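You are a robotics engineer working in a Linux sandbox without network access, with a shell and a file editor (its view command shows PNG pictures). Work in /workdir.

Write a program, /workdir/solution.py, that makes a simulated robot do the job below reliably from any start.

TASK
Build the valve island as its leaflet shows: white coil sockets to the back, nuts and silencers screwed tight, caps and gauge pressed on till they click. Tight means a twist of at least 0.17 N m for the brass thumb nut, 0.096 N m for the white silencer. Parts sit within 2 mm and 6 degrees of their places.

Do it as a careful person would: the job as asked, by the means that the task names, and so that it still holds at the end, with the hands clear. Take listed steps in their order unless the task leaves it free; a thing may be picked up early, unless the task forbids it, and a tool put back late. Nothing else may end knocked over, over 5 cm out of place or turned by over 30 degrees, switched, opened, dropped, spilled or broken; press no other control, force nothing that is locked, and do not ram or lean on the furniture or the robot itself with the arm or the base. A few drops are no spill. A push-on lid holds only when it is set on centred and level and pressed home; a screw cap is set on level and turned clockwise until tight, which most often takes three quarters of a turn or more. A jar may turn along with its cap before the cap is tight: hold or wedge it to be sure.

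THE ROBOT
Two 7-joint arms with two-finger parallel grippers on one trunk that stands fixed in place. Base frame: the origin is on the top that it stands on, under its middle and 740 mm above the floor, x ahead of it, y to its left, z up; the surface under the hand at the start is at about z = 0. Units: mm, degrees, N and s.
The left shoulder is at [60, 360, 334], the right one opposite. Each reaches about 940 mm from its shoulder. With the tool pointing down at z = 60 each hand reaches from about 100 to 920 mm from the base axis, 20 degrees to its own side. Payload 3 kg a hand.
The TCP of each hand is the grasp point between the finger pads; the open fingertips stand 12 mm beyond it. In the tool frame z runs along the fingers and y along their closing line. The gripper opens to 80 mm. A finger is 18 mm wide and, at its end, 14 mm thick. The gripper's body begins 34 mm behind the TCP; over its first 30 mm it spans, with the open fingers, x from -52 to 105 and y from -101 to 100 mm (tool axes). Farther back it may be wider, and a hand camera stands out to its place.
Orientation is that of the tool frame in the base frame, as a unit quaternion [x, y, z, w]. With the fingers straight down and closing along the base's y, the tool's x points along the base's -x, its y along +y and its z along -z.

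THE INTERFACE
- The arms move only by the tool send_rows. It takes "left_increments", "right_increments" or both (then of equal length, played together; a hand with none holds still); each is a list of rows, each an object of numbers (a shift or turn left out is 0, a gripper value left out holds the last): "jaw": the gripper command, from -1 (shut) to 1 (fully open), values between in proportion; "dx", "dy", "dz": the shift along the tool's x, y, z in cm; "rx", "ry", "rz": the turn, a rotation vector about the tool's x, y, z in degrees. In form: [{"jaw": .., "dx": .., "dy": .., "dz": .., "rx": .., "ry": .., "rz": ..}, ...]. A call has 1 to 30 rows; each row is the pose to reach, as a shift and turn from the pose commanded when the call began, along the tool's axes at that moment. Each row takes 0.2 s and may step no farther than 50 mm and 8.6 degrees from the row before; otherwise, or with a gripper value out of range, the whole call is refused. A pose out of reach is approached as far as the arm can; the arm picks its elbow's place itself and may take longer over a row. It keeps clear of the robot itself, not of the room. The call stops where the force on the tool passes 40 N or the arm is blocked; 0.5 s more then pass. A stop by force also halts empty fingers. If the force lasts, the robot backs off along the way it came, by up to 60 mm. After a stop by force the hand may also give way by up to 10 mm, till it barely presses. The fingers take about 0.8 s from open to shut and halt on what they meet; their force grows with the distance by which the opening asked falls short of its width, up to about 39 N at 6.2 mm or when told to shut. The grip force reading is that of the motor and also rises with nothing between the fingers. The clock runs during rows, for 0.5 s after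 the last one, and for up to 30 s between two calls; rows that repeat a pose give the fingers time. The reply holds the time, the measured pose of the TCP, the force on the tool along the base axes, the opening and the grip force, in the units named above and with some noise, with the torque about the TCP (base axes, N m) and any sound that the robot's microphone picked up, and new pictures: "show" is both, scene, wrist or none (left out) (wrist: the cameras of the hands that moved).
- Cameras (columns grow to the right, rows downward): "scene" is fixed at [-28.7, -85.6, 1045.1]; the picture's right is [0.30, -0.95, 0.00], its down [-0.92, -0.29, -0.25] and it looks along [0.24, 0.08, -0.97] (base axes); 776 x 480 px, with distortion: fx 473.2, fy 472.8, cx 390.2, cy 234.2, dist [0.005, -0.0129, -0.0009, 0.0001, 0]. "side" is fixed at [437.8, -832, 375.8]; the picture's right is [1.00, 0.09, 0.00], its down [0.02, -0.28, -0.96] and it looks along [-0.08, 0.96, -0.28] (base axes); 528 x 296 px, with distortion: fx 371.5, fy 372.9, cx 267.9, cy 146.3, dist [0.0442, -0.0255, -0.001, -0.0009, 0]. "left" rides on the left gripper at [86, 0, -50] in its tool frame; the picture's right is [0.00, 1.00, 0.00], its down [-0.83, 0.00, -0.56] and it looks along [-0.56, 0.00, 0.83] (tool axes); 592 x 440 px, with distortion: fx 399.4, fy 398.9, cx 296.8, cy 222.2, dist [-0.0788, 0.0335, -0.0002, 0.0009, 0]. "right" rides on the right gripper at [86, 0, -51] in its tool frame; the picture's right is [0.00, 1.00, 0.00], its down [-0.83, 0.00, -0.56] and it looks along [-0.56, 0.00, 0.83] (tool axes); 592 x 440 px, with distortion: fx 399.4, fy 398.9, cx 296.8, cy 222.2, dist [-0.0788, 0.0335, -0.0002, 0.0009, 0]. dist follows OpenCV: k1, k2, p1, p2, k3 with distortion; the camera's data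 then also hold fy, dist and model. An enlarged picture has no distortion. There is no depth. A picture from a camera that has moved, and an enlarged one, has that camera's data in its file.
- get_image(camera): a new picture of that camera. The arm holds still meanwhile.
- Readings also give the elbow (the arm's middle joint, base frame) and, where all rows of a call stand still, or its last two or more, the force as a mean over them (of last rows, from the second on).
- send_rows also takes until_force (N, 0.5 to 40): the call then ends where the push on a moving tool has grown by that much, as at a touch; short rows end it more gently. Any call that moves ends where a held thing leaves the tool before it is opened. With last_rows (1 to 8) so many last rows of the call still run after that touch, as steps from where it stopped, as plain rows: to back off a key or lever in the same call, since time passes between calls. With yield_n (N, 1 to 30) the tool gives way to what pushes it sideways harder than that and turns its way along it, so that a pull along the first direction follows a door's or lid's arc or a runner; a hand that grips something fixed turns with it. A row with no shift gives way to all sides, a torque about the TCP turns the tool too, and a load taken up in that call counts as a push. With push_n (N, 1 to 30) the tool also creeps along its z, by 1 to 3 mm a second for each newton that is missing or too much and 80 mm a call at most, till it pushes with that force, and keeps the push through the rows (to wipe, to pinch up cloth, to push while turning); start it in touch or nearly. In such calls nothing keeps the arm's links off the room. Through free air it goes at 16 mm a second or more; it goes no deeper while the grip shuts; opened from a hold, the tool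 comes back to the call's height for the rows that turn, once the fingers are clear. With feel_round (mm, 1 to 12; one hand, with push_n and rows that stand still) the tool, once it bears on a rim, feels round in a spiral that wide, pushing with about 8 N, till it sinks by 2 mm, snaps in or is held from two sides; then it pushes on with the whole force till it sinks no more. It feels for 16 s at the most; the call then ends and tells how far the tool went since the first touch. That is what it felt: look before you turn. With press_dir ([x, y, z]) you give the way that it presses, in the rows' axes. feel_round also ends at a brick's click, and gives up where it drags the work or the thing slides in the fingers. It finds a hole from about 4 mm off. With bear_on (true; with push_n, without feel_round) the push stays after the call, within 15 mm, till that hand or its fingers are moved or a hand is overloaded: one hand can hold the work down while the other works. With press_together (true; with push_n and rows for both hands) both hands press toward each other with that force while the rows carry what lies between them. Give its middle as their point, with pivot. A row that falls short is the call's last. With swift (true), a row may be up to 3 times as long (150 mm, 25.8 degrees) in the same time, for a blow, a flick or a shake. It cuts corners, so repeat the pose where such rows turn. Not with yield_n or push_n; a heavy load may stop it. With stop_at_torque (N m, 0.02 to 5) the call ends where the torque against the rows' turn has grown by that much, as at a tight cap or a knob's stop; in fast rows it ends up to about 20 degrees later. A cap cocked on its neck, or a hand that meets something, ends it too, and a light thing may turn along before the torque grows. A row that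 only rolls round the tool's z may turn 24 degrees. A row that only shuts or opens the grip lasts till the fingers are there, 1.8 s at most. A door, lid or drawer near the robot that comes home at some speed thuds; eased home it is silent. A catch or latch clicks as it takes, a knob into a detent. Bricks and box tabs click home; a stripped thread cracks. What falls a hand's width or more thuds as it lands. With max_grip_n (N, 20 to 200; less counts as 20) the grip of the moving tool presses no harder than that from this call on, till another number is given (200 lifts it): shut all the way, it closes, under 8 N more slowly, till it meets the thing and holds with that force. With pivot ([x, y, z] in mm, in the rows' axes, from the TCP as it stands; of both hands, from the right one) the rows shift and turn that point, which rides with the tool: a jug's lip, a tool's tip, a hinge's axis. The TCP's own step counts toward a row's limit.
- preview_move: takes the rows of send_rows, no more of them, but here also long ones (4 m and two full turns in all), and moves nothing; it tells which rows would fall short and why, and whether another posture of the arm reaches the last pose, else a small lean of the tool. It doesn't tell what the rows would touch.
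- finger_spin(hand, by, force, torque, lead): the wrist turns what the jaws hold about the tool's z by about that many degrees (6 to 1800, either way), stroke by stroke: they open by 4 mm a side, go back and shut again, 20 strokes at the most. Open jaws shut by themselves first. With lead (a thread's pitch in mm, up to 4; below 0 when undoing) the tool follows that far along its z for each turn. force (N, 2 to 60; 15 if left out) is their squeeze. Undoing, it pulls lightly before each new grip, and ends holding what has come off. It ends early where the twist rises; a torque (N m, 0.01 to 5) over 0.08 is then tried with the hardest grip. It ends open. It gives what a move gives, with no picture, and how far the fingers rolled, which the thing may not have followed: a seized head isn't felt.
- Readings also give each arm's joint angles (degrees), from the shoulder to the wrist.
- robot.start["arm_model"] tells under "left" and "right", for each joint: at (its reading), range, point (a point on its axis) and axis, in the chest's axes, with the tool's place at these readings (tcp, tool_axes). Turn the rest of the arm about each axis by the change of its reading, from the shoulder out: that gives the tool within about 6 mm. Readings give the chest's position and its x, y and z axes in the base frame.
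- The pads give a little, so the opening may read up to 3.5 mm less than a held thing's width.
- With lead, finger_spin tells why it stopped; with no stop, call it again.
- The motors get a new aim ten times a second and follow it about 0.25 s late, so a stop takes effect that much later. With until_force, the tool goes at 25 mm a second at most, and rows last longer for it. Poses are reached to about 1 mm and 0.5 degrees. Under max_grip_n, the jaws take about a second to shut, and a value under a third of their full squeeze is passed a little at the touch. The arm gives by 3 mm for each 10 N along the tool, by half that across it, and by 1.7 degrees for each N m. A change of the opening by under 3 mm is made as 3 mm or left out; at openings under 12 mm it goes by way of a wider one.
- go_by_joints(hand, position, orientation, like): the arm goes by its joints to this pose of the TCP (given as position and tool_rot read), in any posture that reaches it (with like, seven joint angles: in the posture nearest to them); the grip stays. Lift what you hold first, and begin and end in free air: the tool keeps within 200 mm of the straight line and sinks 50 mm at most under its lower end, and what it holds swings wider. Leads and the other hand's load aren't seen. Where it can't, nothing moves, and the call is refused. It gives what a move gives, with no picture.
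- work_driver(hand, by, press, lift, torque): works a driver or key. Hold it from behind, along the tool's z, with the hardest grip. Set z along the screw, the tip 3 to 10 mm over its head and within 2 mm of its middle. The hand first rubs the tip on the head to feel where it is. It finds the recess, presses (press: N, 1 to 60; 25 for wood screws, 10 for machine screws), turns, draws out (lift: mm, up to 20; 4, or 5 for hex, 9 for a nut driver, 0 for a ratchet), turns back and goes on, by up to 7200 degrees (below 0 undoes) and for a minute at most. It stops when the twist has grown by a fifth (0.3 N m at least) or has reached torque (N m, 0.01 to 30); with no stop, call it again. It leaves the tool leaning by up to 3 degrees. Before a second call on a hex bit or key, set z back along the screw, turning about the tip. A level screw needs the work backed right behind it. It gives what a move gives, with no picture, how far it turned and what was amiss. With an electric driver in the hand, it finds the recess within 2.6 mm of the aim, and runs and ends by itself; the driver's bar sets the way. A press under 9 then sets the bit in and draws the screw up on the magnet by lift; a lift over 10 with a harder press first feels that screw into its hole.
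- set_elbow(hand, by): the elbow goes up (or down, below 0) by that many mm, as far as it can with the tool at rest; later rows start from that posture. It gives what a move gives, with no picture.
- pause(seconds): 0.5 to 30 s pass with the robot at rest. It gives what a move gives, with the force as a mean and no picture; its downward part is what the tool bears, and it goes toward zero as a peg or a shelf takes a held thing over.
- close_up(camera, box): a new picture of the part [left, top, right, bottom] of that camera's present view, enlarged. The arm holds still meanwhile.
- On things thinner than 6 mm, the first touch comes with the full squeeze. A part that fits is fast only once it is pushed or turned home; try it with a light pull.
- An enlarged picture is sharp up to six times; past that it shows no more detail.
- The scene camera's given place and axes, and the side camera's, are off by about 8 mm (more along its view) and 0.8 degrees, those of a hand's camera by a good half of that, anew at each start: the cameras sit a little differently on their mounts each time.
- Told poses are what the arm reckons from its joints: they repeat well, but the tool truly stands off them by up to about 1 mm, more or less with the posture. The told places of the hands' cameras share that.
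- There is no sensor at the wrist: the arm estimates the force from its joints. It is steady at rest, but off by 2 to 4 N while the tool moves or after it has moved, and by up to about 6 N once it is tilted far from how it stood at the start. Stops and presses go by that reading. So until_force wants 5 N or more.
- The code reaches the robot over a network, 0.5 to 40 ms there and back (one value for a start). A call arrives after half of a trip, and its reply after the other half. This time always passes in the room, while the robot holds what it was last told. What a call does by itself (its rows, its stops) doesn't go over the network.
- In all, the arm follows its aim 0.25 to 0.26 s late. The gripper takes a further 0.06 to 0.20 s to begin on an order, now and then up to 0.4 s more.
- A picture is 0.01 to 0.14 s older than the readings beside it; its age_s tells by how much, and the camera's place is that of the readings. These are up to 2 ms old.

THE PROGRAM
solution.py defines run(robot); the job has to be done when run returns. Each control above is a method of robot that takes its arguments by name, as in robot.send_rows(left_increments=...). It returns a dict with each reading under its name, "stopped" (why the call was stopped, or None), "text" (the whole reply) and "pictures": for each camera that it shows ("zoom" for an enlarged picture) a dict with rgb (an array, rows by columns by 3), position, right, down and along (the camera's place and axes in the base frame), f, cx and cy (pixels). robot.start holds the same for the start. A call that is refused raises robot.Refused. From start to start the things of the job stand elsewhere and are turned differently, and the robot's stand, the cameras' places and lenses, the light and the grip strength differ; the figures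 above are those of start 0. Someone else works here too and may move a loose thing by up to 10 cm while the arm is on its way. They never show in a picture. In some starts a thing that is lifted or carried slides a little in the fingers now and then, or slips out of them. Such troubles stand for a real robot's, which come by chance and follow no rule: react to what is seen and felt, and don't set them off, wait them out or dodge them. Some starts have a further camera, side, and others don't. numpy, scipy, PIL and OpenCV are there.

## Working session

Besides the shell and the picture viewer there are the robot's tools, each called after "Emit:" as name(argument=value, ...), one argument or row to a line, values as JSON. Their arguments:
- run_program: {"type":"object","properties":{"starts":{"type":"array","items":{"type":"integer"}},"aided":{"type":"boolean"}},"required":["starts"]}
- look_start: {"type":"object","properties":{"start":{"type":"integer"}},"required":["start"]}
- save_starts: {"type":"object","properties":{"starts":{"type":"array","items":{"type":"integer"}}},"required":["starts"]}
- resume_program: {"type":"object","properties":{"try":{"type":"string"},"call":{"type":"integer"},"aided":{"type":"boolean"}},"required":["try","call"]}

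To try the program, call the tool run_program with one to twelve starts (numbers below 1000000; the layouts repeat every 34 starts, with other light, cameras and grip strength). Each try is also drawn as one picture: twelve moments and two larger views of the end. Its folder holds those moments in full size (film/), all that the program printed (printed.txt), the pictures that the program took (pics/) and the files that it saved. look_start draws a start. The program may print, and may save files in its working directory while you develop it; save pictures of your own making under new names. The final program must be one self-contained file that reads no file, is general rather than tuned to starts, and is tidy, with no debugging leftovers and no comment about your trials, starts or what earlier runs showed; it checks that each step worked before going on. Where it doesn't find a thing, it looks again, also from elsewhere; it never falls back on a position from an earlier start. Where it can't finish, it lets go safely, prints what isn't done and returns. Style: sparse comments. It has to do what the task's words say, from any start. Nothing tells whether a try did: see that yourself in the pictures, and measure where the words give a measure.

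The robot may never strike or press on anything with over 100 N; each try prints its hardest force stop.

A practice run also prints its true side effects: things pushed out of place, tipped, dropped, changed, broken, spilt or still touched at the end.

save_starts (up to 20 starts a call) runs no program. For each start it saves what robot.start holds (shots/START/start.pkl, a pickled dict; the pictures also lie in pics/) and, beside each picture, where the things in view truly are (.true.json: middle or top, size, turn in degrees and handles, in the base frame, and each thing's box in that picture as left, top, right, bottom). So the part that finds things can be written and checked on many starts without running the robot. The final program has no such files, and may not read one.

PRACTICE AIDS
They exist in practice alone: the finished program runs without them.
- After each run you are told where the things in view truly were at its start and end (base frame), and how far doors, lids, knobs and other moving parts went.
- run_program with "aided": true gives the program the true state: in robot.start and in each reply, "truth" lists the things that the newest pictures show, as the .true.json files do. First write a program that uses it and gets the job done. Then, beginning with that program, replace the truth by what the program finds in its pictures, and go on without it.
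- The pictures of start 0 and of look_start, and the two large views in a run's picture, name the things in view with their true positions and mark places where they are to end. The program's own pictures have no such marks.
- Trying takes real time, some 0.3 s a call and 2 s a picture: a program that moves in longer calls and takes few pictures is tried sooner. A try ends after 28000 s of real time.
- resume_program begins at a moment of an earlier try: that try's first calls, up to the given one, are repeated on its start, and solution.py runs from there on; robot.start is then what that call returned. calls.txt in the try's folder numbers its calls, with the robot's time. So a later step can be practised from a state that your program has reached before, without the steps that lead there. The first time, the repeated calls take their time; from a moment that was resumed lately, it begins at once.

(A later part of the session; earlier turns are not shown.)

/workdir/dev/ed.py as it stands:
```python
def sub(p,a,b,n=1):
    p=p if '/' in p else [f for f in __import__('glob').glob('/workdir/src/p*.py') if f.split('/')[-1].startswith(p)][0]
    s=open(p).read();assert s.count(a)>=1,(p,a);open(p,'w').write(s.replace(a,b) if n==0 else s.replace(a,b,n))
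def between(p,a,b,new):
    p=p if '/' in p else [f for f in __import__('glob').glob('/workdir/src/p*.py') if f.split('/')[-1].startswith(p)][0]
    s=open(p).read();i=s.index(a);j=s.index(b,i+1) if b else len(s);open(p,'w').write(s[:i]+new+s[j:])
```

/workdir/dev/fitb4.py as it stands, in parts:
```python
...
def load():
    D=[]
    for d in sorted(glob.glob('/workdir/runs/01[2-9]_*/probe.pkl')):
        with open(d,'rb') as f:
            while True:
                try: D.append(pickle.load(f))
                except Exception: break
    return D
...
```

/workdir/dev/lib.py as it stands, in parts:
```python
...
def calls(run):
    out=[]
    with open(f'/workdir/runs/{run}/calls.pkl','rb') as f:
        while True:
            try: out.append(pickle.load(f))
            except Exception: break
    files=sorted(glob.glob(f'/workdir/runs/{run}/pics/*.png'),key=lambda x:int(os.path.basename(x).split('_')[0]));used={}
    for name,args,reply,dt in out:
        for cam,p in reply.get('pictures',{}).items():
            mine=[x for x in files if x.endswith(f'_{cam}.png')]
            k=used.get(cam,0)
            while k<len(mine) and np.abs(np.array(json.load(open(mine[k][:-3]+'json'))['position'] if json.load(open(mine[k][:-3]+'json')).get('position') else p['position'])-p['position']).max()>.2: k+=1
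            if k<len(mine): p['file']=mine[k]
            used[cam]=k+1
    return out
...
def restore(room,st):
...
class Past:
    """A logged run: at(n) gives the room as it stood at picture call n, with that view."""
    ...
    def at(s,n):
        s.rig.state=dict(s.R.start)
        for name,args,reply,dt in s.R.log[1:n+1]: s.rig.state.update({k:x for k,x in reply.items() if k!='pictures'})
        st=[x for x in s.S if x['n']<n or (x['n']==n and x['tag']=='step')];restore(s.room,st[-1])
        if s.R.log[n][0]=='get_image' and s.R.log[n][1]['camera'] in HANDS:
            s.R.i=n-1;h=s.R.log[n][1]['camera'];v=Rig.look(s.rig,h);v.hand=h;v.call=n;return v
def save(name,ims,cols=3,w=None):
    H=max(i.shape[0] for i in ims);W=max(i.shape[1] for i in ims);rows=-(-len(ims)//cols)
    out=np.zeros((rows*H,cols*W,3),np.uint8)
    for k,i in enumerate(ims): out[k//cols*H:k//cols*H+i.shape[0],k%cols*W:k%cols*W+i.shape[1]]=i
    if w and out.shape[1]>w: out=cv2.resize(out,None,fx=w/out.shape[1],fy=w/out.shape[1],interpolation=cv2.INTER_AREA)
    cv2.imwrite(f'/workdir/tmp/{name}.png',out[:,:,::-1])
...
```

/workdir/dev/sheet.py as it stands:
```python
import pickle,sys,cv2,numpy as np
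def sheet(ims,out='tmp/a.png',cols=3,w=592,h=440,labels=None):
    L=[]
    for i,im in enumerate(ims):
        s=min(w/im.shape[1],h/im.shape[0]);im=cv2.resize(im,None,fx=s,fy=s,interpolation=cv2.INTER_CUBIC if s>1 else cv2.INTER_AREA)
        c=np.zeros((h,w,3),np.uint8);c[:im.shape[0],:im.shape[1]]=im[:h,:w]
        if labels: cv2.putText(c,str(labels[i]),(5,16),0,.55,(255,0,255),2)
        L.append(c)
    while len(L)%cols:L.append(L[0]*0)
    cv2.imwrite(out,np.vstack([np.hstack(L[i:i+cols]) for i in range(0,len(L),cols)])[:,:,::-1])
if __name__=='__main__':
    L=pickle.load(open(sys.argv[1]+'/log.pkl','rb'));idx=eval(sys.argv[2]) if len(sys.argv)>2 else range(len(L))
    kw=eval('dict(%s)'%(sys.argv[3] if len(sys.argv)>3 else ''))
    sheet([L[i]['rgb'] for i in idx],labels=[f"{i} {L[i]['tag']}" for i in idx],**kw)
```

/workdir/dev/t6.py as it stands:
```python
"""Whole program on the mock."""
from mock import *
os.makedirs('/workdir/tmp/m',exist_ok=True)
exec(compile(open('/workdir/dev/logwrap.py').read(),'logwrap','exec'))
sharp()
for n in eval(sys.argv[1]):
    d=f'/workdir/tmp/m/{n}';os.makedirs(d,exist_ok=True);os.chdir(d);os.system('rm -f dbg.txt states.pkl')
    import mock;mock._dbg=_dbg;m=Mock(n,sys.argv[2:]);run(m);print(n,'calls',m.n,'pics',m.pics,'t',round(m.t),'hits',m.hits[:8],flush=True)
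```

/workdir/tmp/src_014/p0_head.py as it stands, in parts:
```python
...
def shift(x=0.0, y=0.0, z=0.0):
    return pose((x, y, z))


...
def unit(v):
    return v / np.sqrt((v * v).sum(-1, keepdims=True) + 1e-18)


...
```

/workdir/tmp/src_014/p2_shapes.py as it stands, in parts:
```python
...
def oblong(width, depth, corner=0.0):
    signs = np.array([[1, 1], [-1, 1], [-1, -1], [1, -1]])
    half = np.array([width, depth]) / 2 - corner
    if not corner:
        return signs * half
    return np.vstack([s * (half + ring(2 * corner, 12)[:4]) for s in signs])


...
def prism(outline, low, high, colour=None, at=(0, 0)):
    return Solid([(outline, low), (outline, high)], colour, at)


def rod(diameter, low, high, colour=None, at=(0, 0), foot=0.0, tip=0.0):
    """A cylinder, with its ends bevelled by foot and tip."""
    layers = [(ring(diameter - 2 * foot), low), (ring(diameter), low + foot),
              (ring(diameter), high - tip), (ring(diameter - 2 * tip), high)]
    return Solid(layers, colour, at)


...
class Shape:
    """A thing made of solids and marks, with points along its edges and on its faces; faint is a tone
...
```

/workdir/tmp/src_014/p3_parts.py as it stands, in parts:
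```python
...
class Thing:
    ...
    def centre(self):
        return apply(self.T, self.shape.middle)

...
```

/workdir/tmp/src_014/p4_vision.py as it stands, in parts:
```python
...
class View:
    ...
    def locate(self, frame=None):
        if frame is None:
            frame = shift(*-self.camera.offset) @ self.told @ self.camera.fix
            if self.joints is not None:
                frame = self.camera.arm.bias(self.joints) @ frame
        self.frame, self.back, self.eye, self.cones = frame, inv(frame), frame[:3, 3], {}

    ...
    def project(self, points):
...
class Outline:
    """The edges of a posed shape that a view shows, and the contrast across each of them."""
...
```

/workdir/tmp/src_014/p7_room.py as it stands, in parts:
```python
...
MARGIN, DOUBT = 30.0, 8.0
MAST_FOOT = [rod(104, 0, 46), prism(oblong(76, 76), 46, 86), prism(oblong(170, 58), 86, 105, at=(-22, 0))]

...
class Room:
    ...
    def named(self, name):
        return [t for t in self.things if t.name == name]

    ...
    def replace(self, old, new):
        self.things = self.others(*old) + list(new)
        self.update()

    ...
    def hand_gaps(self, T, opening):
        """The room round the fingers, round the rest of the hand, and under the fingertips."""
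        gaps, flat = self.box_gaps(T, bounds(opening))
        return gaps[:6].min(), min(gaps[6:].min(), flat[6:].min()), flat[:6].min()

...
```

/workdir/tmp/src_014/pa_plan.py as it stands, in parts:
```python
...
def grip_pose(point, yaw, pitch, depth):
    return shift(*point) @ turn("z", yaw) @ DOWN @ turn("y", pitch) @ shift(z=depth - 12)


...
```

View /workdir/tmp/a.png

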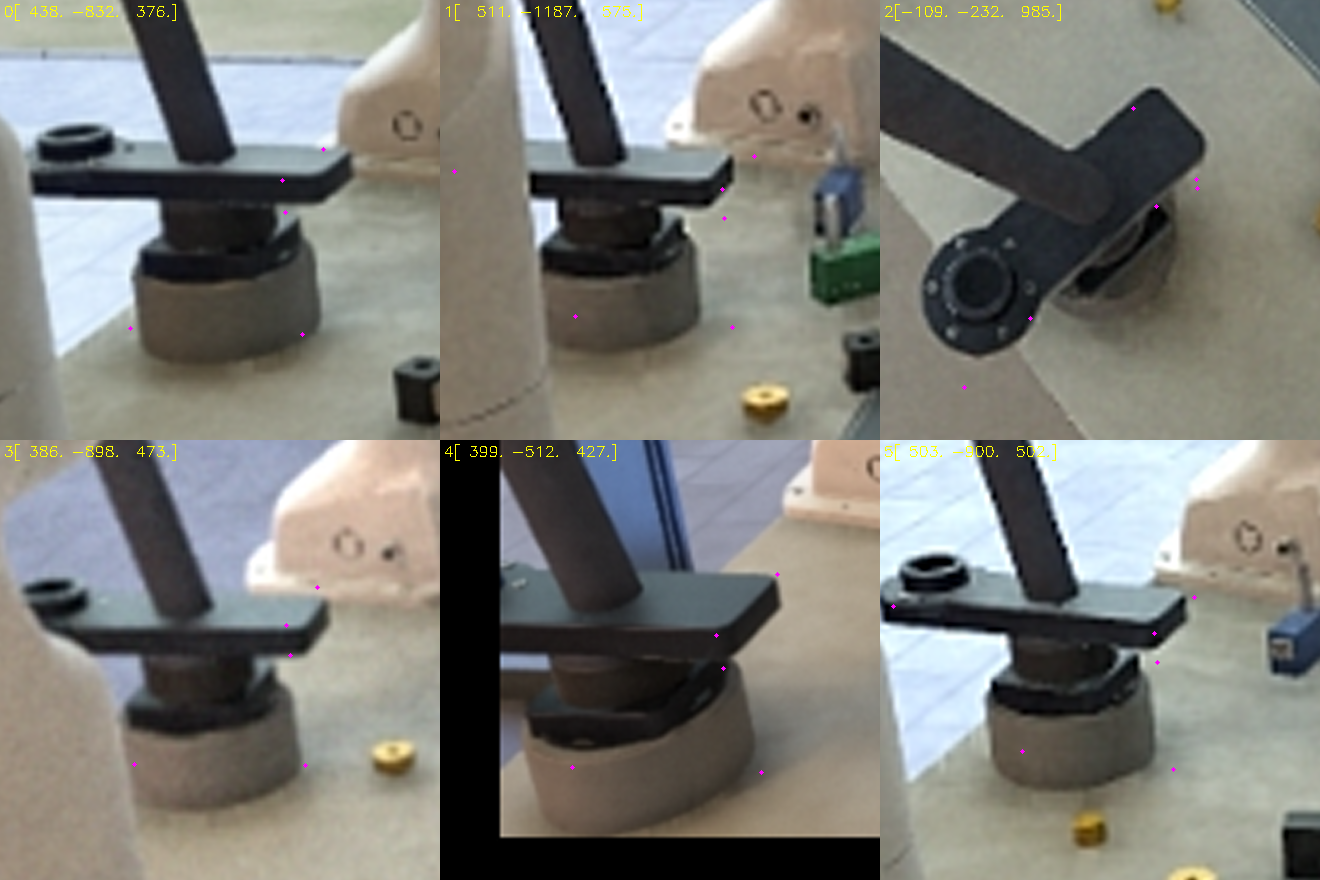

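```bash
cd /workdir/dev; (timeout 900 python3 t6.py "[1]" > ../tmp/mock1.txt 2>&1 &) ; cat > t126.py <<'E'
from lib import *
out=[]
for f in glob.glob('/workdir/runs/0[01]*/pics/*.json'):
    if not f.endswith(('_left.json','_right.json')): continue
    try: j=json.load(open(f))
    except Exception: continue
    if not j.get('position'): continue
    d=np.array([60,0,100.])-j['position'];z=d@j['along']
    if z>50 and abs(d@j['right']/z)<.62 and abs(d@j['down']/z)<.45: out.append((f[14:-5],(-d).round()))
print(len(out))
import collections
B={}
for f,d in out: B.setdefault(tuple((unit(d)*4).round()),[]).append((f,d))
for k,v in B.items(): print(len(v),sorted(v)[-1:])
E
timeout 500 python3 t126.py
```

```text
117
7 [('011_start56/pics/030_left', array([ 10.,  -0., 338.]))]
25 [('011_start55/pics/034_left', array([194.,  65., 338.]))]
9 [('011_start45/pics/072_right', array([ 192., -113.,  338.]))]
1 [('011_start45/pics/517_right', array([ 22.,  -5., 152.]))]
5 [('011_start45/pics/509_right', array([ 15., -39.,  63.]))]
8 [('011_start47/pics/034_left', array([180., 171., 338.]))]
4 [('010_start40/pics/705_left', array([362., -22.,  -4.]))]
1 [('010_start37/pics/1162_left', array([310., 238.,  65.]))]
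2 [('010_start37/pics/498_right', array([ -2., -47.,  55.]))]
5 [('011_start42/pics/1492_right', array([ 361., -198.,  -40.]))]
2 [('011_start42/pics/1497_right', array([ 381., -198.,   11.]))]
1 [('011_start49/pics/1844_left', array([317., 292.,  15.]))]
8 [('011_start53/pics/039_left', array([193.,  46., 339.]))]
9 [('010_start50/pics/429_right', array([ 73.,  86., 338.]))]
1 [('010_start46/pics/1259_left', array([ 129., -100.,  338.]))]
1 [('010_start61/pics/919_left', array([317., -93., 119.]))]
9 [('011_start47/pics/068_right', array([181., -47., 339.]))]
5 [('009_start7/pics/204_left', array([  4., -62.,  99.]))]
1 [('009_start1/pics/264_right', array([ -3., 103., 172.]))]
2 [('011_start58/pics/428_left', array([130., 756.,  20.]))]
3 [('010_start50/pics/485_left', array([  8., 116., 338.]))]
1 [('007_start20/pics/080_right', array([ 71., -34., 143.]))]
1 [('007_start20/pics/036_left', array([174.,  63., 338.]))]
4 [('010_start43/pics/779_left', array([ 112., -117.,  120.]))]
1 [('010_start43/pics/819_left', array([163.,  93., 117.]))]
1 [('010_start43/pics/1358_right', array([-10., -73., 338.]))]
```

```bash
cd /workdir/dev; cat > t127.py <<'E'
from lib import *
FOOT=eval(sys.argv[1]) if len(sys.argv)>1 else MAST_FOOT
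sh=Shape(FOOT,spacing=6)
ims=[]
for f in ['011_start56/pics/030_left','011_start45/pics/517_right','010_start40/pics/705_left','010_start43/pics/779_left','010_start43/pics/819_left','010_start61/pics/919_left','011_start49/pics/1844_left','010_start50/pics/485_left','011_start45/pics/509_right']:
    run=f.split('/')[0];P=Past(run)
    n=[i for i in P.pics if any(p.get('file','').endswith(f.split('/')[-1]+'.png') for p in P.R.log[i][2].get('pictures',{}).values())]
    if not n: continue
    n=n[0]
    v=P.at(n)
    st=[x for x in P.S if x['tag']=='step'][0];restore(P.room,st);v.locate();v.screens=[]
    p=np.array([30,0,70.]);uv=v.project(p);d=v.eye-p
    s=int(95*v.focal[0]/np.linalg.norm(d));z=220/s
    M=np.float32([[z,0,(s-uv[0])*z],[0,z,(s-uv[1])*z]]);im=cv2.warpAffine(v.rgb,M,(440,440),flags=cv2.INTER_CUBIC)
    im=(255*(im/255.)**.55).astype(np.uint8)
    for q in Outline(v,sh,np.eye(4),()).uv: cv2.circle(im,tuple((M@np.r_[q,1]).astype(int).tolist()),1,(255,0,255),-1)
    cv2.putText(im,str(v.eye.round()),(3,16),0,.5,(255,255,0),1)
    ims.append(im)
save('a',ims,3)
E
rm -f ../tmp/a.png; timeout 500 python3 t127.py; sed -n 1,60p ../src/p2_shapes.py
```

```text
# ---------------------------------------------------------------- shapes

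def ring(diameter, count=24, start=0.0):
    a = np.radians(start + 360.0 * np.arange(count) / count)
    return diameter / 2 * np.c_[np.cos(a), np.sin(a)]


def oblong(width, depth, corner=0.0):
    signs = np.array([[1, 1], [-1, 1], [-1, -1], [1, -1]])
    half = np.array([width, depth]) / 2 - corner
    if not corner:
        return signs * half
    return np.vstack([s * (half + ring(2 * corner, 12)[:4]) for s in signs])


class Solid:
    """A convex piece: outlines stacked at their heights."""

    def __init__(self, layers, colour=None, at=(0, 0)):
        self.corners = np.vstack([np.c_[outline + at, np.full(len(outline), z)] for outline, z in layers])
        self.colour = colour
        self.hull = ConvexHull(self.corners)
        self.planes = np.unique(self.hull.equations.round(5), axis=0)

    def edges(self, spacing):
        """Rows of point, step to the next point, and the normals of the two faces that meet there."""
        rows, normals = [], self.hull.equations[:, :3]
        for i, neighbours in enumerate(self.hull.neighbors):
            for k, j in enumerate(neighbours):
                if j > i and normals[i] @ normals[j] < 0.9995:
                    a, b = self.corners[np.delete(self.hull.simplices[i], k)]
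                    n = max(1, round(np.linalg.norm(b - a) / spacing))
                    rows += [[a + (b - a) * (m + 0.5) / n, (b - a) / n, normals[i], normals[j]] for m in range(n)]
        return rows

    def skin(self, spacing):
        """Rows of point and normal, spread evenly over the faces."""
        a, b, c = self.corners[self.hull.simplices].transpose(1, 0, 2)
        area = np.cumsum(np.linalg.norm(np.cross(b - a, c - a), axis=1) / 2)
        n = np.arange(int(area[-1] / spacing ** 2) + 8) + 0.5
        face = np.searchsorted(area, n / len(n) * area[-1])
        r, s = np.sqrt(n * 0.7548777 % 1)[:, None], (n * 0.5698403 % 1)[:, None]
        return np.stack([a[face] * (1 - r) + b[face] * r * (1 - s) + c[face] * r * s,
                         self.hull.equations[face, :3]], 1)


def prism(outline, low, high, colour=None, at=(0, 0)):
    return Solid([(outline, low), (outline, high)], colour, at)


def rod(diameter, low, high, colour=None, at=(0, 0), foot=0.0, tip=0.0):
    """A cylinder, with its ends bevelled by foot and tip."""
    layers = [(ring(diameter - 2 * foot), low), (ring(diameter), low + foot),
              (ring(diameter), high - tip), (ring(diameter - 2 * tip), high)]
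    return Solid(layers, colour, at)


def hole(diameter, z, at=(0, 0), facing=1):
```

View /workdir/tmp/a.png

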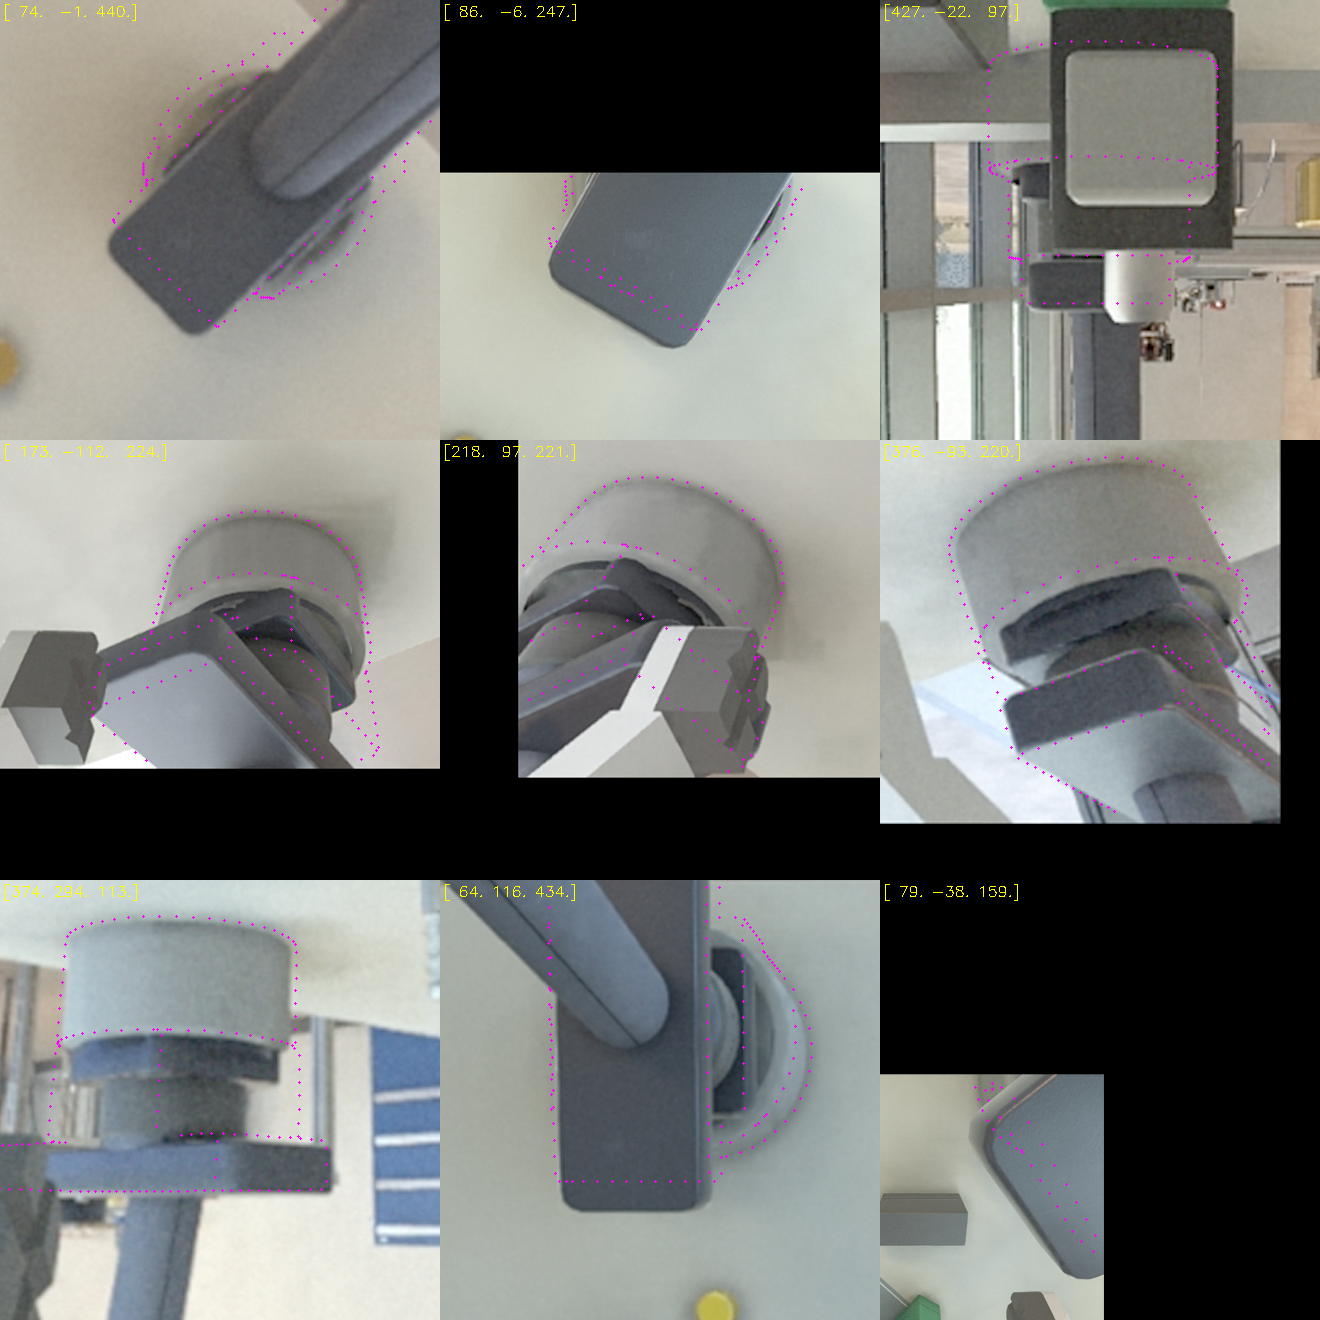

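```bash
cd /workdir/dev; python3 - <<'E'
from ed import *
sub('p7','MAST_FOOT = [rod(104, 0, 46), prism(oblong(76, 76), 46, 86), prism(oblong(170, 58), 86, 105, at=(-22, 0))]',
'''MAST_FOOT = [rod(103, 0, 46), prism(oblong(72, 72), 46, 63), rod(62, 63, 88),
             prism(oblong(180, 56, 6), 88, 105, at=(-16, 0))]''')
E
cat > t128.py <<'E'
from lib import *
P=Past('011_start53');n=[x['n'] for x in P.S if x['tag']=='step'][0];P.at(n);room=P.room
part=min(room.named('cap'),key=lambda t:np.linalg.norm(t.centre[:2]-(78,-4)));room.replace([part],[])
out=[]
for yaw in range(0,360,15):
  for pitch in range(-50,71,10):
    for aside in (0,4,-4):
      for off in (0,14,-14,28,-28):
        for lift in (0,3):
          T=shift(z=lift)@grip_pose((78,-4,8),yaw,pitch,6.5)@shift(aside,off)
          w=23+2*abs(off)
          g=[room.hand_gaps(T,o) for o in (w,18)]
          f,b,fl=np.min(g,0);m=min(f,b-3,fl)
          if m>-3: out.append((round(m,1),yaw,pitch,aside,off,lift,round(b,1),round(fl,1)))
out.sort(reverse=True);print(len(out));[print(o) for o in out[:16]]
E
timeout 500 python3 t128.py; cat ../tmp/mock1.txt | tail
```

```text
0
```

```bash
cd /workdir/dev; sed -i 's/if m>-3:/if m>-12:/; s/out\[:16\]/out[:14]/' t128.py; echo 'print(room.table,part.T[:3,3])' >> t128.py; timeout 500 python3 t128.py; cat ../tmp/mock1.txt | tail
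```

```text
292
(np.float64(-3.5), 45, 40, 4, -28, 3, np.float64(-0.5), np.float64(3.0))
(np.float64(-3.5), 45, 40, 4, -28, 0, np.float64(-0.5), np.float64(-0.0))
(np.float64(-3.5), 45, 40, 0, -28, 3, np.float64(-0.5), np.float64(0.4))
(np.float64(-3.5), 45, 40, 0, -28, 0, np.float64(-0.5), np.float64(-2.6))
(np.float64(-3.5), 45, 40, -4, -28, 3, np.float64(-0.5), np.float64(-2.2))
(np.float64(-4.1), 60, 40, -4, -28, 3, np.float64(-1.1), np.float64(-2.2))
(np.float64(-4.8), 30, 30, 0, -28, 0, np.float64(-1.8), np.float64(-1.9))
(np.float64(-4.8), 30, 30, -4, -28, 0, np.float64(-1.8), np.float64(-3.9))
(np.float64(-5.1), 30, 30, -4, -28, 3, np.float64(-2.1), np.float64(-0.9))
(np.float64(-5.2), 60, 40, -4, -28, 0, np.float64(-1.7), np.float64(-5.2))
(np.float64(-5.2), 45, 40, -4, -28, 0, np.float64(-1.7), np.float64(-5.2))
(np.float64(-5.5), 30, 30, 0, -28, 3, np.float64(-2.5), np.float64(1.1))
(np.float64(-5.8), 45, 30, -4, -28, 0, np.float64(-2.8), np.float64(-3.9))
(np.float64(-6.1), 300, 50, 4, 28, 3, np.float64(0.7), np.float64(3.2))
-0.18042841120248454 [77.63 -4.3  -0.18]
```

```bash
cd /workdir/dev; cat > t129.py <<'E'
from lib import *
P=Past('011_start53');n=[x['n'] for x in P.S if x['tag']=='step'][0];P.at(n);room=P.room
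part=min(room.named('cap'),key=lambda t:np.linalg.norm(t.centre[:2]-(78,-4)));room.replace([part],[])
def m(T,o):
    f,b,fl=room.hand_gaps(T,o);return min(f,b-3,fl)
out=[]
for yaw in range(0,360,10):
  for pitch in range(-40,61,10):
    for aside in (0,4,-4):
      for s in (1,-1):
          T=grip_pose((78,-4,8),yaw,pitch,4)@shift(aside,s*65.5)
          d=0
          while d<70 and m(T@shift(0,-s*d),80)>.5: d+=4
          if d>8:
            e=(78,-4)+(-s*(d-6))*T[:2,1];out.append((d,yaw,pitch,aside,s,e.round().tolist()))
out.sort(reverse=True);print(len(out));[print(o) for o in out[:10]]
for y in (0,15,25,35,45,55,65):
  row=[]
  for x in range(60,125,5):
    row.append(max(m(grip_pose((x,y,8),yaw,pitch,4)@shift(a),23) for yaw in range(0,360,15) for pitch in range(-40,61,10) for a in (0,))>.5)
  print(y,[x for x,r in zip(range(60,125,5),row) if r][:1])
E
timeout 550 python3 t129.py; cat ../tmp/mock1.txt | tail
```

```text
21
(32, 40, 40, 4, -1, [61.0, 16.0])
(32, 30, 40, 4, -1, [65.0, 19.0])
(28, 20, 50, 4, -1, [70.0, 17.0])
(28, 20, 40, 4, -1, [70.0, 17.0])
(28, 10, 30, 4, -1, [74.0, 18.0])
(24, 330, 40, 4, 1, [69.0, -20.0])
(24, 10, 50, 4, -1, [75.0, 14.0])
(24, 10, 40, 4, -1, [75.0, 14.0])
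(24, 0, 50, 4, -1, [78.0, 14.0])
(24, 0, 40, 4, -1, [78.0, 14.0])
0 [105]
15 [105]
25 [105]
35 [110]
45 [100]
55 [85]
65 [60]
```

```bash
cd /workdir/dev; cat t71.py; cat t6.py; cat ../tmp/mock1.txt | tail; timeout 500 python3 t71.py 010_start37 010_start43 2>&1 | cut -c1-400
```

```text
"""Plan-level: walk through the steps on a logged first room, with ideal moves."""
from lib import *
def show(p): return (p.hand,p.part.name,apply(inv(room.island),p.part.centre)[:2].round(),'tilt',round(tilt_of(p.part.T)),'sl',round(tilt_of(p.pick.T@DOWN)),'w',p.hold.width,'ROUGH'*p.hold.rough,'eff',round(p.effort,1),round(p.cost,1),'to',p.berth.base.name if p.berth.base else apply(inv(room.island),p.goal[:3,3])[:2].round())
def do(p):
    p.part.T=p.berth.settled(p.goal);room.update()
for run in sys.argv[1:]:
    P=Past(run);n=[x['n'] for x in P.S if x['tag']=='step'][0];P.at(n);room=P.room;room.allows=lambda h,T:room.postures(h,T)[2].max(initial=-99)>-2
    room.slots=[t.T for t in room.named('seal')]
    pl=Planner(room);steps=leaflet_steps(room);t0=time.time();print('==',run,flush=True)
    while steps:
        t=time.time()
        for _ in range(8):
            p=pl.clearing_move(steps)
            if not p:
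                if time.time()-t>10: print('  (clearing check %.0fs)'%(time.time()-t),flush=True)
                break
            print(' clear before',steps[0].name,*show(p),'%.0fs'%(time.time()-t),flush=True);do(p)
        b=steps.pop(0);t=time.time()
        for _ in range(5):
            parts=[x for x in room.named(b.name) if x.attached and b.has(x)] or [x for x in room.named(b.name) if x.loose]
            p=parts and pl.next_move(parts,b)
            if not p: print(' FAIL',b.name,[apply(inv(room.island),x.centre).round() for x in parts],'%.0fs'%(time.time()-t),flush=True);break
            if p.berth is not b or p.effort>14 or time.time()-t>8: print(' ',b.name,':',*show(p),'%.0fs'%(time.time()-t),flush=True)
            do(p)
            if p.berth is b: p.part.fitted=True;p.part.attached=b.fastened;break
    print(' cpu',round(time.time()-t0))
"""Whole program on the mock."""
from mock import *
os.makedirs('/workdir/tmp/m',exist_ok=True)
exec(compile(open('/workdir/dev/logwrap.py').read(),'logwrap','exec'))
sharp()
for n in eval(sys.argv[1]):
    d=f'/workdir/tmp/m/{n}';os.makedirs(d,exist_ok=True);os.chdir(d);os.system('rm -f dbg.txt states.pkl')
    import mock;mock._dbg=_dbg;m=Mock(n,sys.argv[2:]);run(m);print(n,'calls',m.n,'pics',m.pics,'t',round(m.t),'hits',m.hits[:8],flush=True)
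== 010_start37
  (clearing check 14s)
 clear before green valve right cap [35. 51.] tilt 0 sl 10 w 18  eff 12.6 15.4 to [ 10. 127.] 1s
  green valve : right green valve [-253. -142.] tilt 0 sl 30 w 9  eff 17.5 24.4 to manifold 1s
  nut : right nut [  27. -185.] tilt 0 sl 20 w 24.5  eff 9.9 16.0 to [-70. 127.] 1s
  coil : left coil [ 294. -103.] tilt 0 sl 20 w 22  eff 15.0 20.4 to manifold 0s
  silencer : left silencer [ 177. -102.] tilt 90 sl 20 w 18  eff 7.7 20.3 to manifold 1s
 cpu 49
== 010_start43
 clear before seal left coil [168.  37.] tilt 0 sl 0 w 35 ROUGH eff 4.1 6.3 to [ 87. 105.] 19s
  (clearing check 19s)
  nut : right nut [ 31. 116.] tilt 0 sl 10 w 24.5  eff 5.8 8.9 to [-230.  -92.] 5s
  silencer : right silencer [-142.  124.] tilt 90 sl 10 w 18  eff 9.6 24.0 to manifold 0s
 cpu 51
```

```bash
cd /workdir/dev; cat ../tmp/mock1.txt | tail -20; tail -5 ../tmp/m/1/dbg.txt | cut -c1-200; pgrep -fa t6.py; cat mock.py | head -120
```

```text
wall 140 cpu 140
1 calls 542 pics 87 t 818 hits [(269, 'rows', 'bar', 0), (272, 'rows', 'manifold', 0), (387, 'rows', 'coil', 0), (388, 'rows', 'coil', 0), (404, 'rows', 'coil', 0), (405, 'rows', 'coil', 0), (424, 'rows', 'coil', 0), (425, 'rows', 'coil', 0)]
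741   peck -4.0
742    > send_rows {'heard': 'snap'}
742    # send_rows 22 [-127.82   -0.27   18.91] op 39.19    snap
745   drift [ 0.55 -0.18  0.22  0.07]
745   verify [-0.11  0.22  0.   -0.15 -0.14  0.  ] 0.88
"""Kinematic stand-in for the robot with a flat-shaded renderer, for catching logic errors offline."""
from lib import *
RGB={None:(150,150,140),'black':(40,40,37),'white':(190,188,175),'orange':(184,103,47),'red':(136,48,40),'green':(49,106,69),'blue':(50,80,127),'brass':(135,100,45),'yellow':(169,137,32)}
ALIAS={'orange seal plate':'seal','black blanking block':'block','clamp bar':'bar','solenoid coil':'coil','brass thumb nut':'nut','yellow coil cap':'cap'}
def sharp():
    for x in SHAPES.values(): x.rounding=0.
def truth_pose(t):
    n=ALIAS.get(t['name'],t['name']);R=turn('z',t['yaw'])
    return n,shift(*t['centre'])@R@shift(*-SHAPES[n].middle)
def faces(solid):
    if not hasattr(solid,'F'):
        solid.F=[]
        for p in solid.planes:
            c=solid.corners[abs(solid.corners@p[:3]+p[3])<2e-3];c=np.unique(c.round(4),axis=0)
            if len(c)<3: continue
            a=unit(c[0]-c.mean(0));b=np.cross(p[:3],a);d=c-c.mean(0);solid.F.append((c[np.argsort(np.arctan2(d@b,d@a))],p[:3]))
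    return solid.F
def render(view,items,island,rng):
    K=2;H,W=view.height*K,view.width*K
    if not hasattr(view.camera,'rays'):
        g=np.stack(np.meshgrid((np.arange(W)+.5)/K-.5,(np.arange(H)+.5)/K-.5),-1).reshape(-1,1,2)
        xy=cv2.undistortPoints((g-view.centre)/view.focal,np.eye(3),view.dist).reshape(H,W,2);view.camera.rays=np.dstack([xy,np.ones((H,W))]).astype(np.float32)
    F=view.frame;r=view.camera.rays@F[:3,:3].T.astype(np.float32);eye=F[:3,3]
    z=np.where(r[...,2]<-1e-3,-eye[2]/np.minimum(r[...,2],-1e-3),1e4).astype(np.float32)
    B=inv(island);p=(r*z[...,None]+eye.astype(np.float32))@B[:2,:3].T.astype(np.float32)+B[:2,3].astype(np.float32)
    im=np.empty((H,W,3),np.float32);im[:]=(150,145,125)
    im[(abs(p[...,0])<405)&(p[...,1]>-115)&(p[...,1]<420)]=(78,86,88);im[(p[...,0]>425)&(p[...,1]>-115)&(p[...,1]<420)]=(90,100,68)
    def poly(X,n,col,bias=0):
        if (apply(inv(F),X)[:,2]<8).any() or n@(eye-X[0])<=0: return
        X=np.vstack([np.linspace(a,b,int(np.linalg.norm(b-a)/15)+1,endpoint=False) for a,b in zip(X,np.roll(X,-1,0))])
        uv=(view.project(X)+.5)*K-.5;lo=np.maximum(np.floor(uv.min(0)),0).astype(int);hi=np.minimum(np.ceil(uv.max(0))+1,(W,H)).astype(int)
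        if (hi<=lo).any(): return
        m=np.zeros((hi[1]-lo[1],hi[0]-lo[0]),np.uint8);cv2.fillPoly(m,[((uv-lo)*16).round().astype(np.int32)],1,shift=4)
        S=np.s_[lo[1]:hi[1],lo[0]:hi[0]];d=(n@(X[0]-eye))/np.minimum(r[S]@n.astype(np.float32),-1e-4)-bias
        m=(m>0)&(d<z[S]);z[S][m]=d[m];im[S][m]=col
    for name,shape,T in items:
        c=apply(T,shape.middle)
        if shape.radius<60 and not view.inside(view.project(c),-150): continue
        for s in shape.solids:
            col=np.array(RGB[s.colour]if name not in('leaflet','finger','rack') else {'leaflet':(200,198,185),'finger':(45,42,40),'rack':(120,120,110)}[name],float)
            for c,n in faces(s):
                n=T[:3,:3]@n;poly(apply(T,c),n,col*(.72+.28*n[2]+.12*n[1]+.06*n[0]))
        h=shape.edges[shape.edge_tones==1]
        for k in range(0,len(h)-15,16): poly(apply(T,h[k:k+16,0]),T[:3,:3]@h[k,2],(14,14,14),.6)
    im=cv2.GaussianBlur(cv2.resize(im,(view.width,view.height),interpolation=cv2.INTER_AREA),(0,0),.7)
    return np.clip(im+rng.normal(0,1.5,im.shape),0,255).astype(np.uint8)
class Mock:
    class Refused(Exception): pass
    def __init__(s,n,extra=None):
        s.start=start(n);s.A=arms(n);s.rng=np.random.default_rng(n);s.t=0;s.n=0;s.pics=0
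        s.q={h:np.array(s.start[h+'_joint angles']) for h in HANDS};s.T={h:s.A[h].tools(s.q[h])[0] for h in HANDS};s.op=dict.fromkeys(HANDS,80.);s.held=dict.fromkeys(HANDS)
        M=pickle.load(open('/workdir/tmp/Ms.pkl','rb'))[n] if n!=4 else shift(290,420,0)
        s.M=shift(290,M[1,3],28)@turn('z',-90);s.things=[Thing('manifold',s.M),Thing('fittings',s.M),Thing('leaflet',s.M@shift(0,215,-28)),Thing('leaflet',s.M@shift(691,213,-28))]
        s.things+=[Thing(*truth_pose(t)) for t in things(n)]
        S=[t for t in s.things if t.name=='seal'];s.things.append(Thing('rack',shift(*np.mean([t.T[:2,3] for t in S],0),0)@turn('z',yaw_of(S[0].T))))
        def free(name,R,box):
            for i in range(999):
                t=Thing(name,s.M@shift(s.rng.uniform(*box[:2]),s.rng.uniform(*box[2:]),-28)@turn('z',s.rng.uniform(-30,30) if name=='holder' else s.rng.uniform(0,360))@R);t.T=resting(t.shape,t.T,0)
                if t.T[0,3]>110 and all(o.shape.depth(apply(inv(o.T)@t.T,t.shape.cloud)).min()>4 for o in s.things): s.things.append(t);return t
        H=free('holder',np.eye(4),(200,300,60,190));free('gauge',np.eye(4),(250,400,-100,280))
        for i in range(3-sum(t.name=='cap' for t in s.things)): free('cap',np.eye(4),(0,400,-150,200))
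        free('silencer',KINDS['silencer'].fallen[0],(-100,250,-150,190))
        if n%2: free('silencer',KINDS['silencer'].fallen[0],(-100,250,-150,190))
        else: s.things.append(Thing('silencer',H.T@shift(z=15)))
        s.cam={}
        for h in HANDS:
            v=View(s.start['pictures'][h],Camera());v.camera.fix=twist(s.rng.normal(0,1,6)*(4,4,4,.4,.4,.4))
            T=pose(s.start[h+'_position'],Rotation.from_quat(s.start[h+'_tool_rot']).as_matrix());s.cam[h]=(v,inv(T)@v.told)
        os.makedirs('pics',exist_ok=True);os.system('rm -f pics/*')
        for c,p in s.start['pictures'].items(): cv2.imwrite('pics/0000_%s.png'%c,p['rgb'][:,:,::-1]);json.dump({},open('pics/0000_%s.json'%c,'w'))
        s.hits=[];s.slips=list(extra or [])
    def reply(s,dt=0,stopped=None,**k):
        s.t+=dt;s.n+=1;r=dict(time_s=s.t,stopped=stopped,text='',pictures={},**k)
        for h in HANDS:
            r.update({h+'_position':s.T[h][:3,3].tolist(),h+'_tool_rot':Rotation.from_matrix(s.T[h][:3,:3]).as_quat().tolist(),h+'_joint angles':s.q[h].tolist(),h+'_opening':s.op[h],h+'_gripper_force':40. if s.held[h] else 0.,h+'_wrist_force':[0,0,0],h+'_wrist_torque':[0,0,0]})
        return r
    def put(s,h,T,like):
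        q=s.A[h].postures(T,1.,.2)
        if not len(q): return False
        s.q[h]=q[np.argmin(np.linalg.norm(q-like,axis=1))];s.T[h]=T
        if s.held[h]:
            t=s.held[h][0];z=t.T[2,3];t.T=T@s.held[h][1]
            if z<60<t.T[2,3] and t.name in s.slips:
                s.slips.remove(t.name);F=[np.eye(4)]*(t.name not in IN_HOLDER)+KINDS[t.name].fallen;s.held[h]=None;s.op[h]=0.;c=t.centre
                for i in range(999):
                    t.T=Rest(t,np.r_[c[:2]+s.rng.normal(0,25,2),0],0).lay(turn('z',s.rng.uniform(0,360))@F[s.rng.integers(len(F))]) if i==0 else shift(*c[:2]+s.rng.normal(0,25,2)-t.centre[:2])@t.T
                    if all(o is t or o.shape.depth(apply(inv(o.T)@t.T,t.shape.cloud)).min()>2 for o in s.things): break
                _dbg('  MOCK drop',t.name,t.centre.round(),round(tilt_of(t.T)))
        return True
    def go_by_joints(s,hand,position,orientation,like):
        q=s.q[hand]
        if not s.put(hand,pose(position,Rotation.from_quat(orientation).as_matrix()),np.array(like)): raise s.Refused('no posture')
        return s.reply(.8+abs(q-s.q[hand]).max()/50)
    def preview_move(s,**k): return {'text':''}
    def get_image(s,camera):
        r=s.shoot(camera);p=r['pictures'][camera];f='pics/%04d_%s.'%(s.n,camera)
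        cv2.imwrite(f+'png',p['rgb'][:,:,::-1]);json.dump({'position':list(map(float,p['position']))},open(f+'json','w'));return r
    def shoot(s,camera):
        if camera=='scene':
            if 'scene' not in s.cam: s.cam['scene']=View(s.start['pictures']['scene'],Camera())
            r=s.reply();r['pictures']={'scene':{**s.start['pictures']['scene'],'rgb':render(s.cam['scene'],[(t.name,t.shape,t.T) for t in s.things],s.M,s.rng)}};return r
        v,m=s.cam[camera];v.told=s.T[camera]@m;v.locate();s.pics+=1
        items=[(t.name,t.shape,t.T) for t in s.things]+[('finger',SHAPES['finger'],s.T[camera]@turn('z',a)@shift(y=s.op[camera]/2+1)) for a in(0,180)]
        p=dict(s.start['pictures'][camera]);p.update(rgb=render(v,items,s.M,s.rng),position=v.told[:3,3],right=v.told[:3,0],down=v.told[:3,1],along=v.told[:3,2])
        r=s.reply();r['pictures']={camera:p};return r
    def pause(s,seconds): return s.reply(seconds)
    def hit(s,h,what):
        T=s.T[h];B=np.vstack([finger_boxes(s.op[h]+1.5),BODY])
        for t in s.things:
            if s.held[h] and t is s.held[h][0]: continue
            if np.linalg.norm(t.centre-T[:3,3])>t.shape.radius+300: continue
            p=apply(inv(T)@t.T,t.shape.cloud)
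            for i,b in enumerate(B):
                if (np.maximum(b[::2]-p,p-b[1::2]).max(1)<-.5).any(): s.hits.append((s.n,what,t.name,i));return
    def grip(s,h,w):
        T=s.T[h]
        if s.held[h] and w>s.op[h]:
            t=s.held[h][0];s.held[h]=None
            if tilt_of(t.T)<6:
                lv=[z for z in (0,15,18,28,33,65,73,93) if -13<t.T[2,3]-z<8]
```

```bash
cd /workdir/dev; (timeout 560 python3 t6.py "[2]" block coil > ../tmp/mock2.txt 2>&1 &) ; timeout 560 python3 t6.py "[26]" cap nut "red valve" > ../tmp/mock3.txt 2>&1; sleep 5; tail -12 ../tmp/mock2.txt ../tmp/mock3.txt | cut -c1-250
```

```text
tail: option used in invalid context -- 1
```

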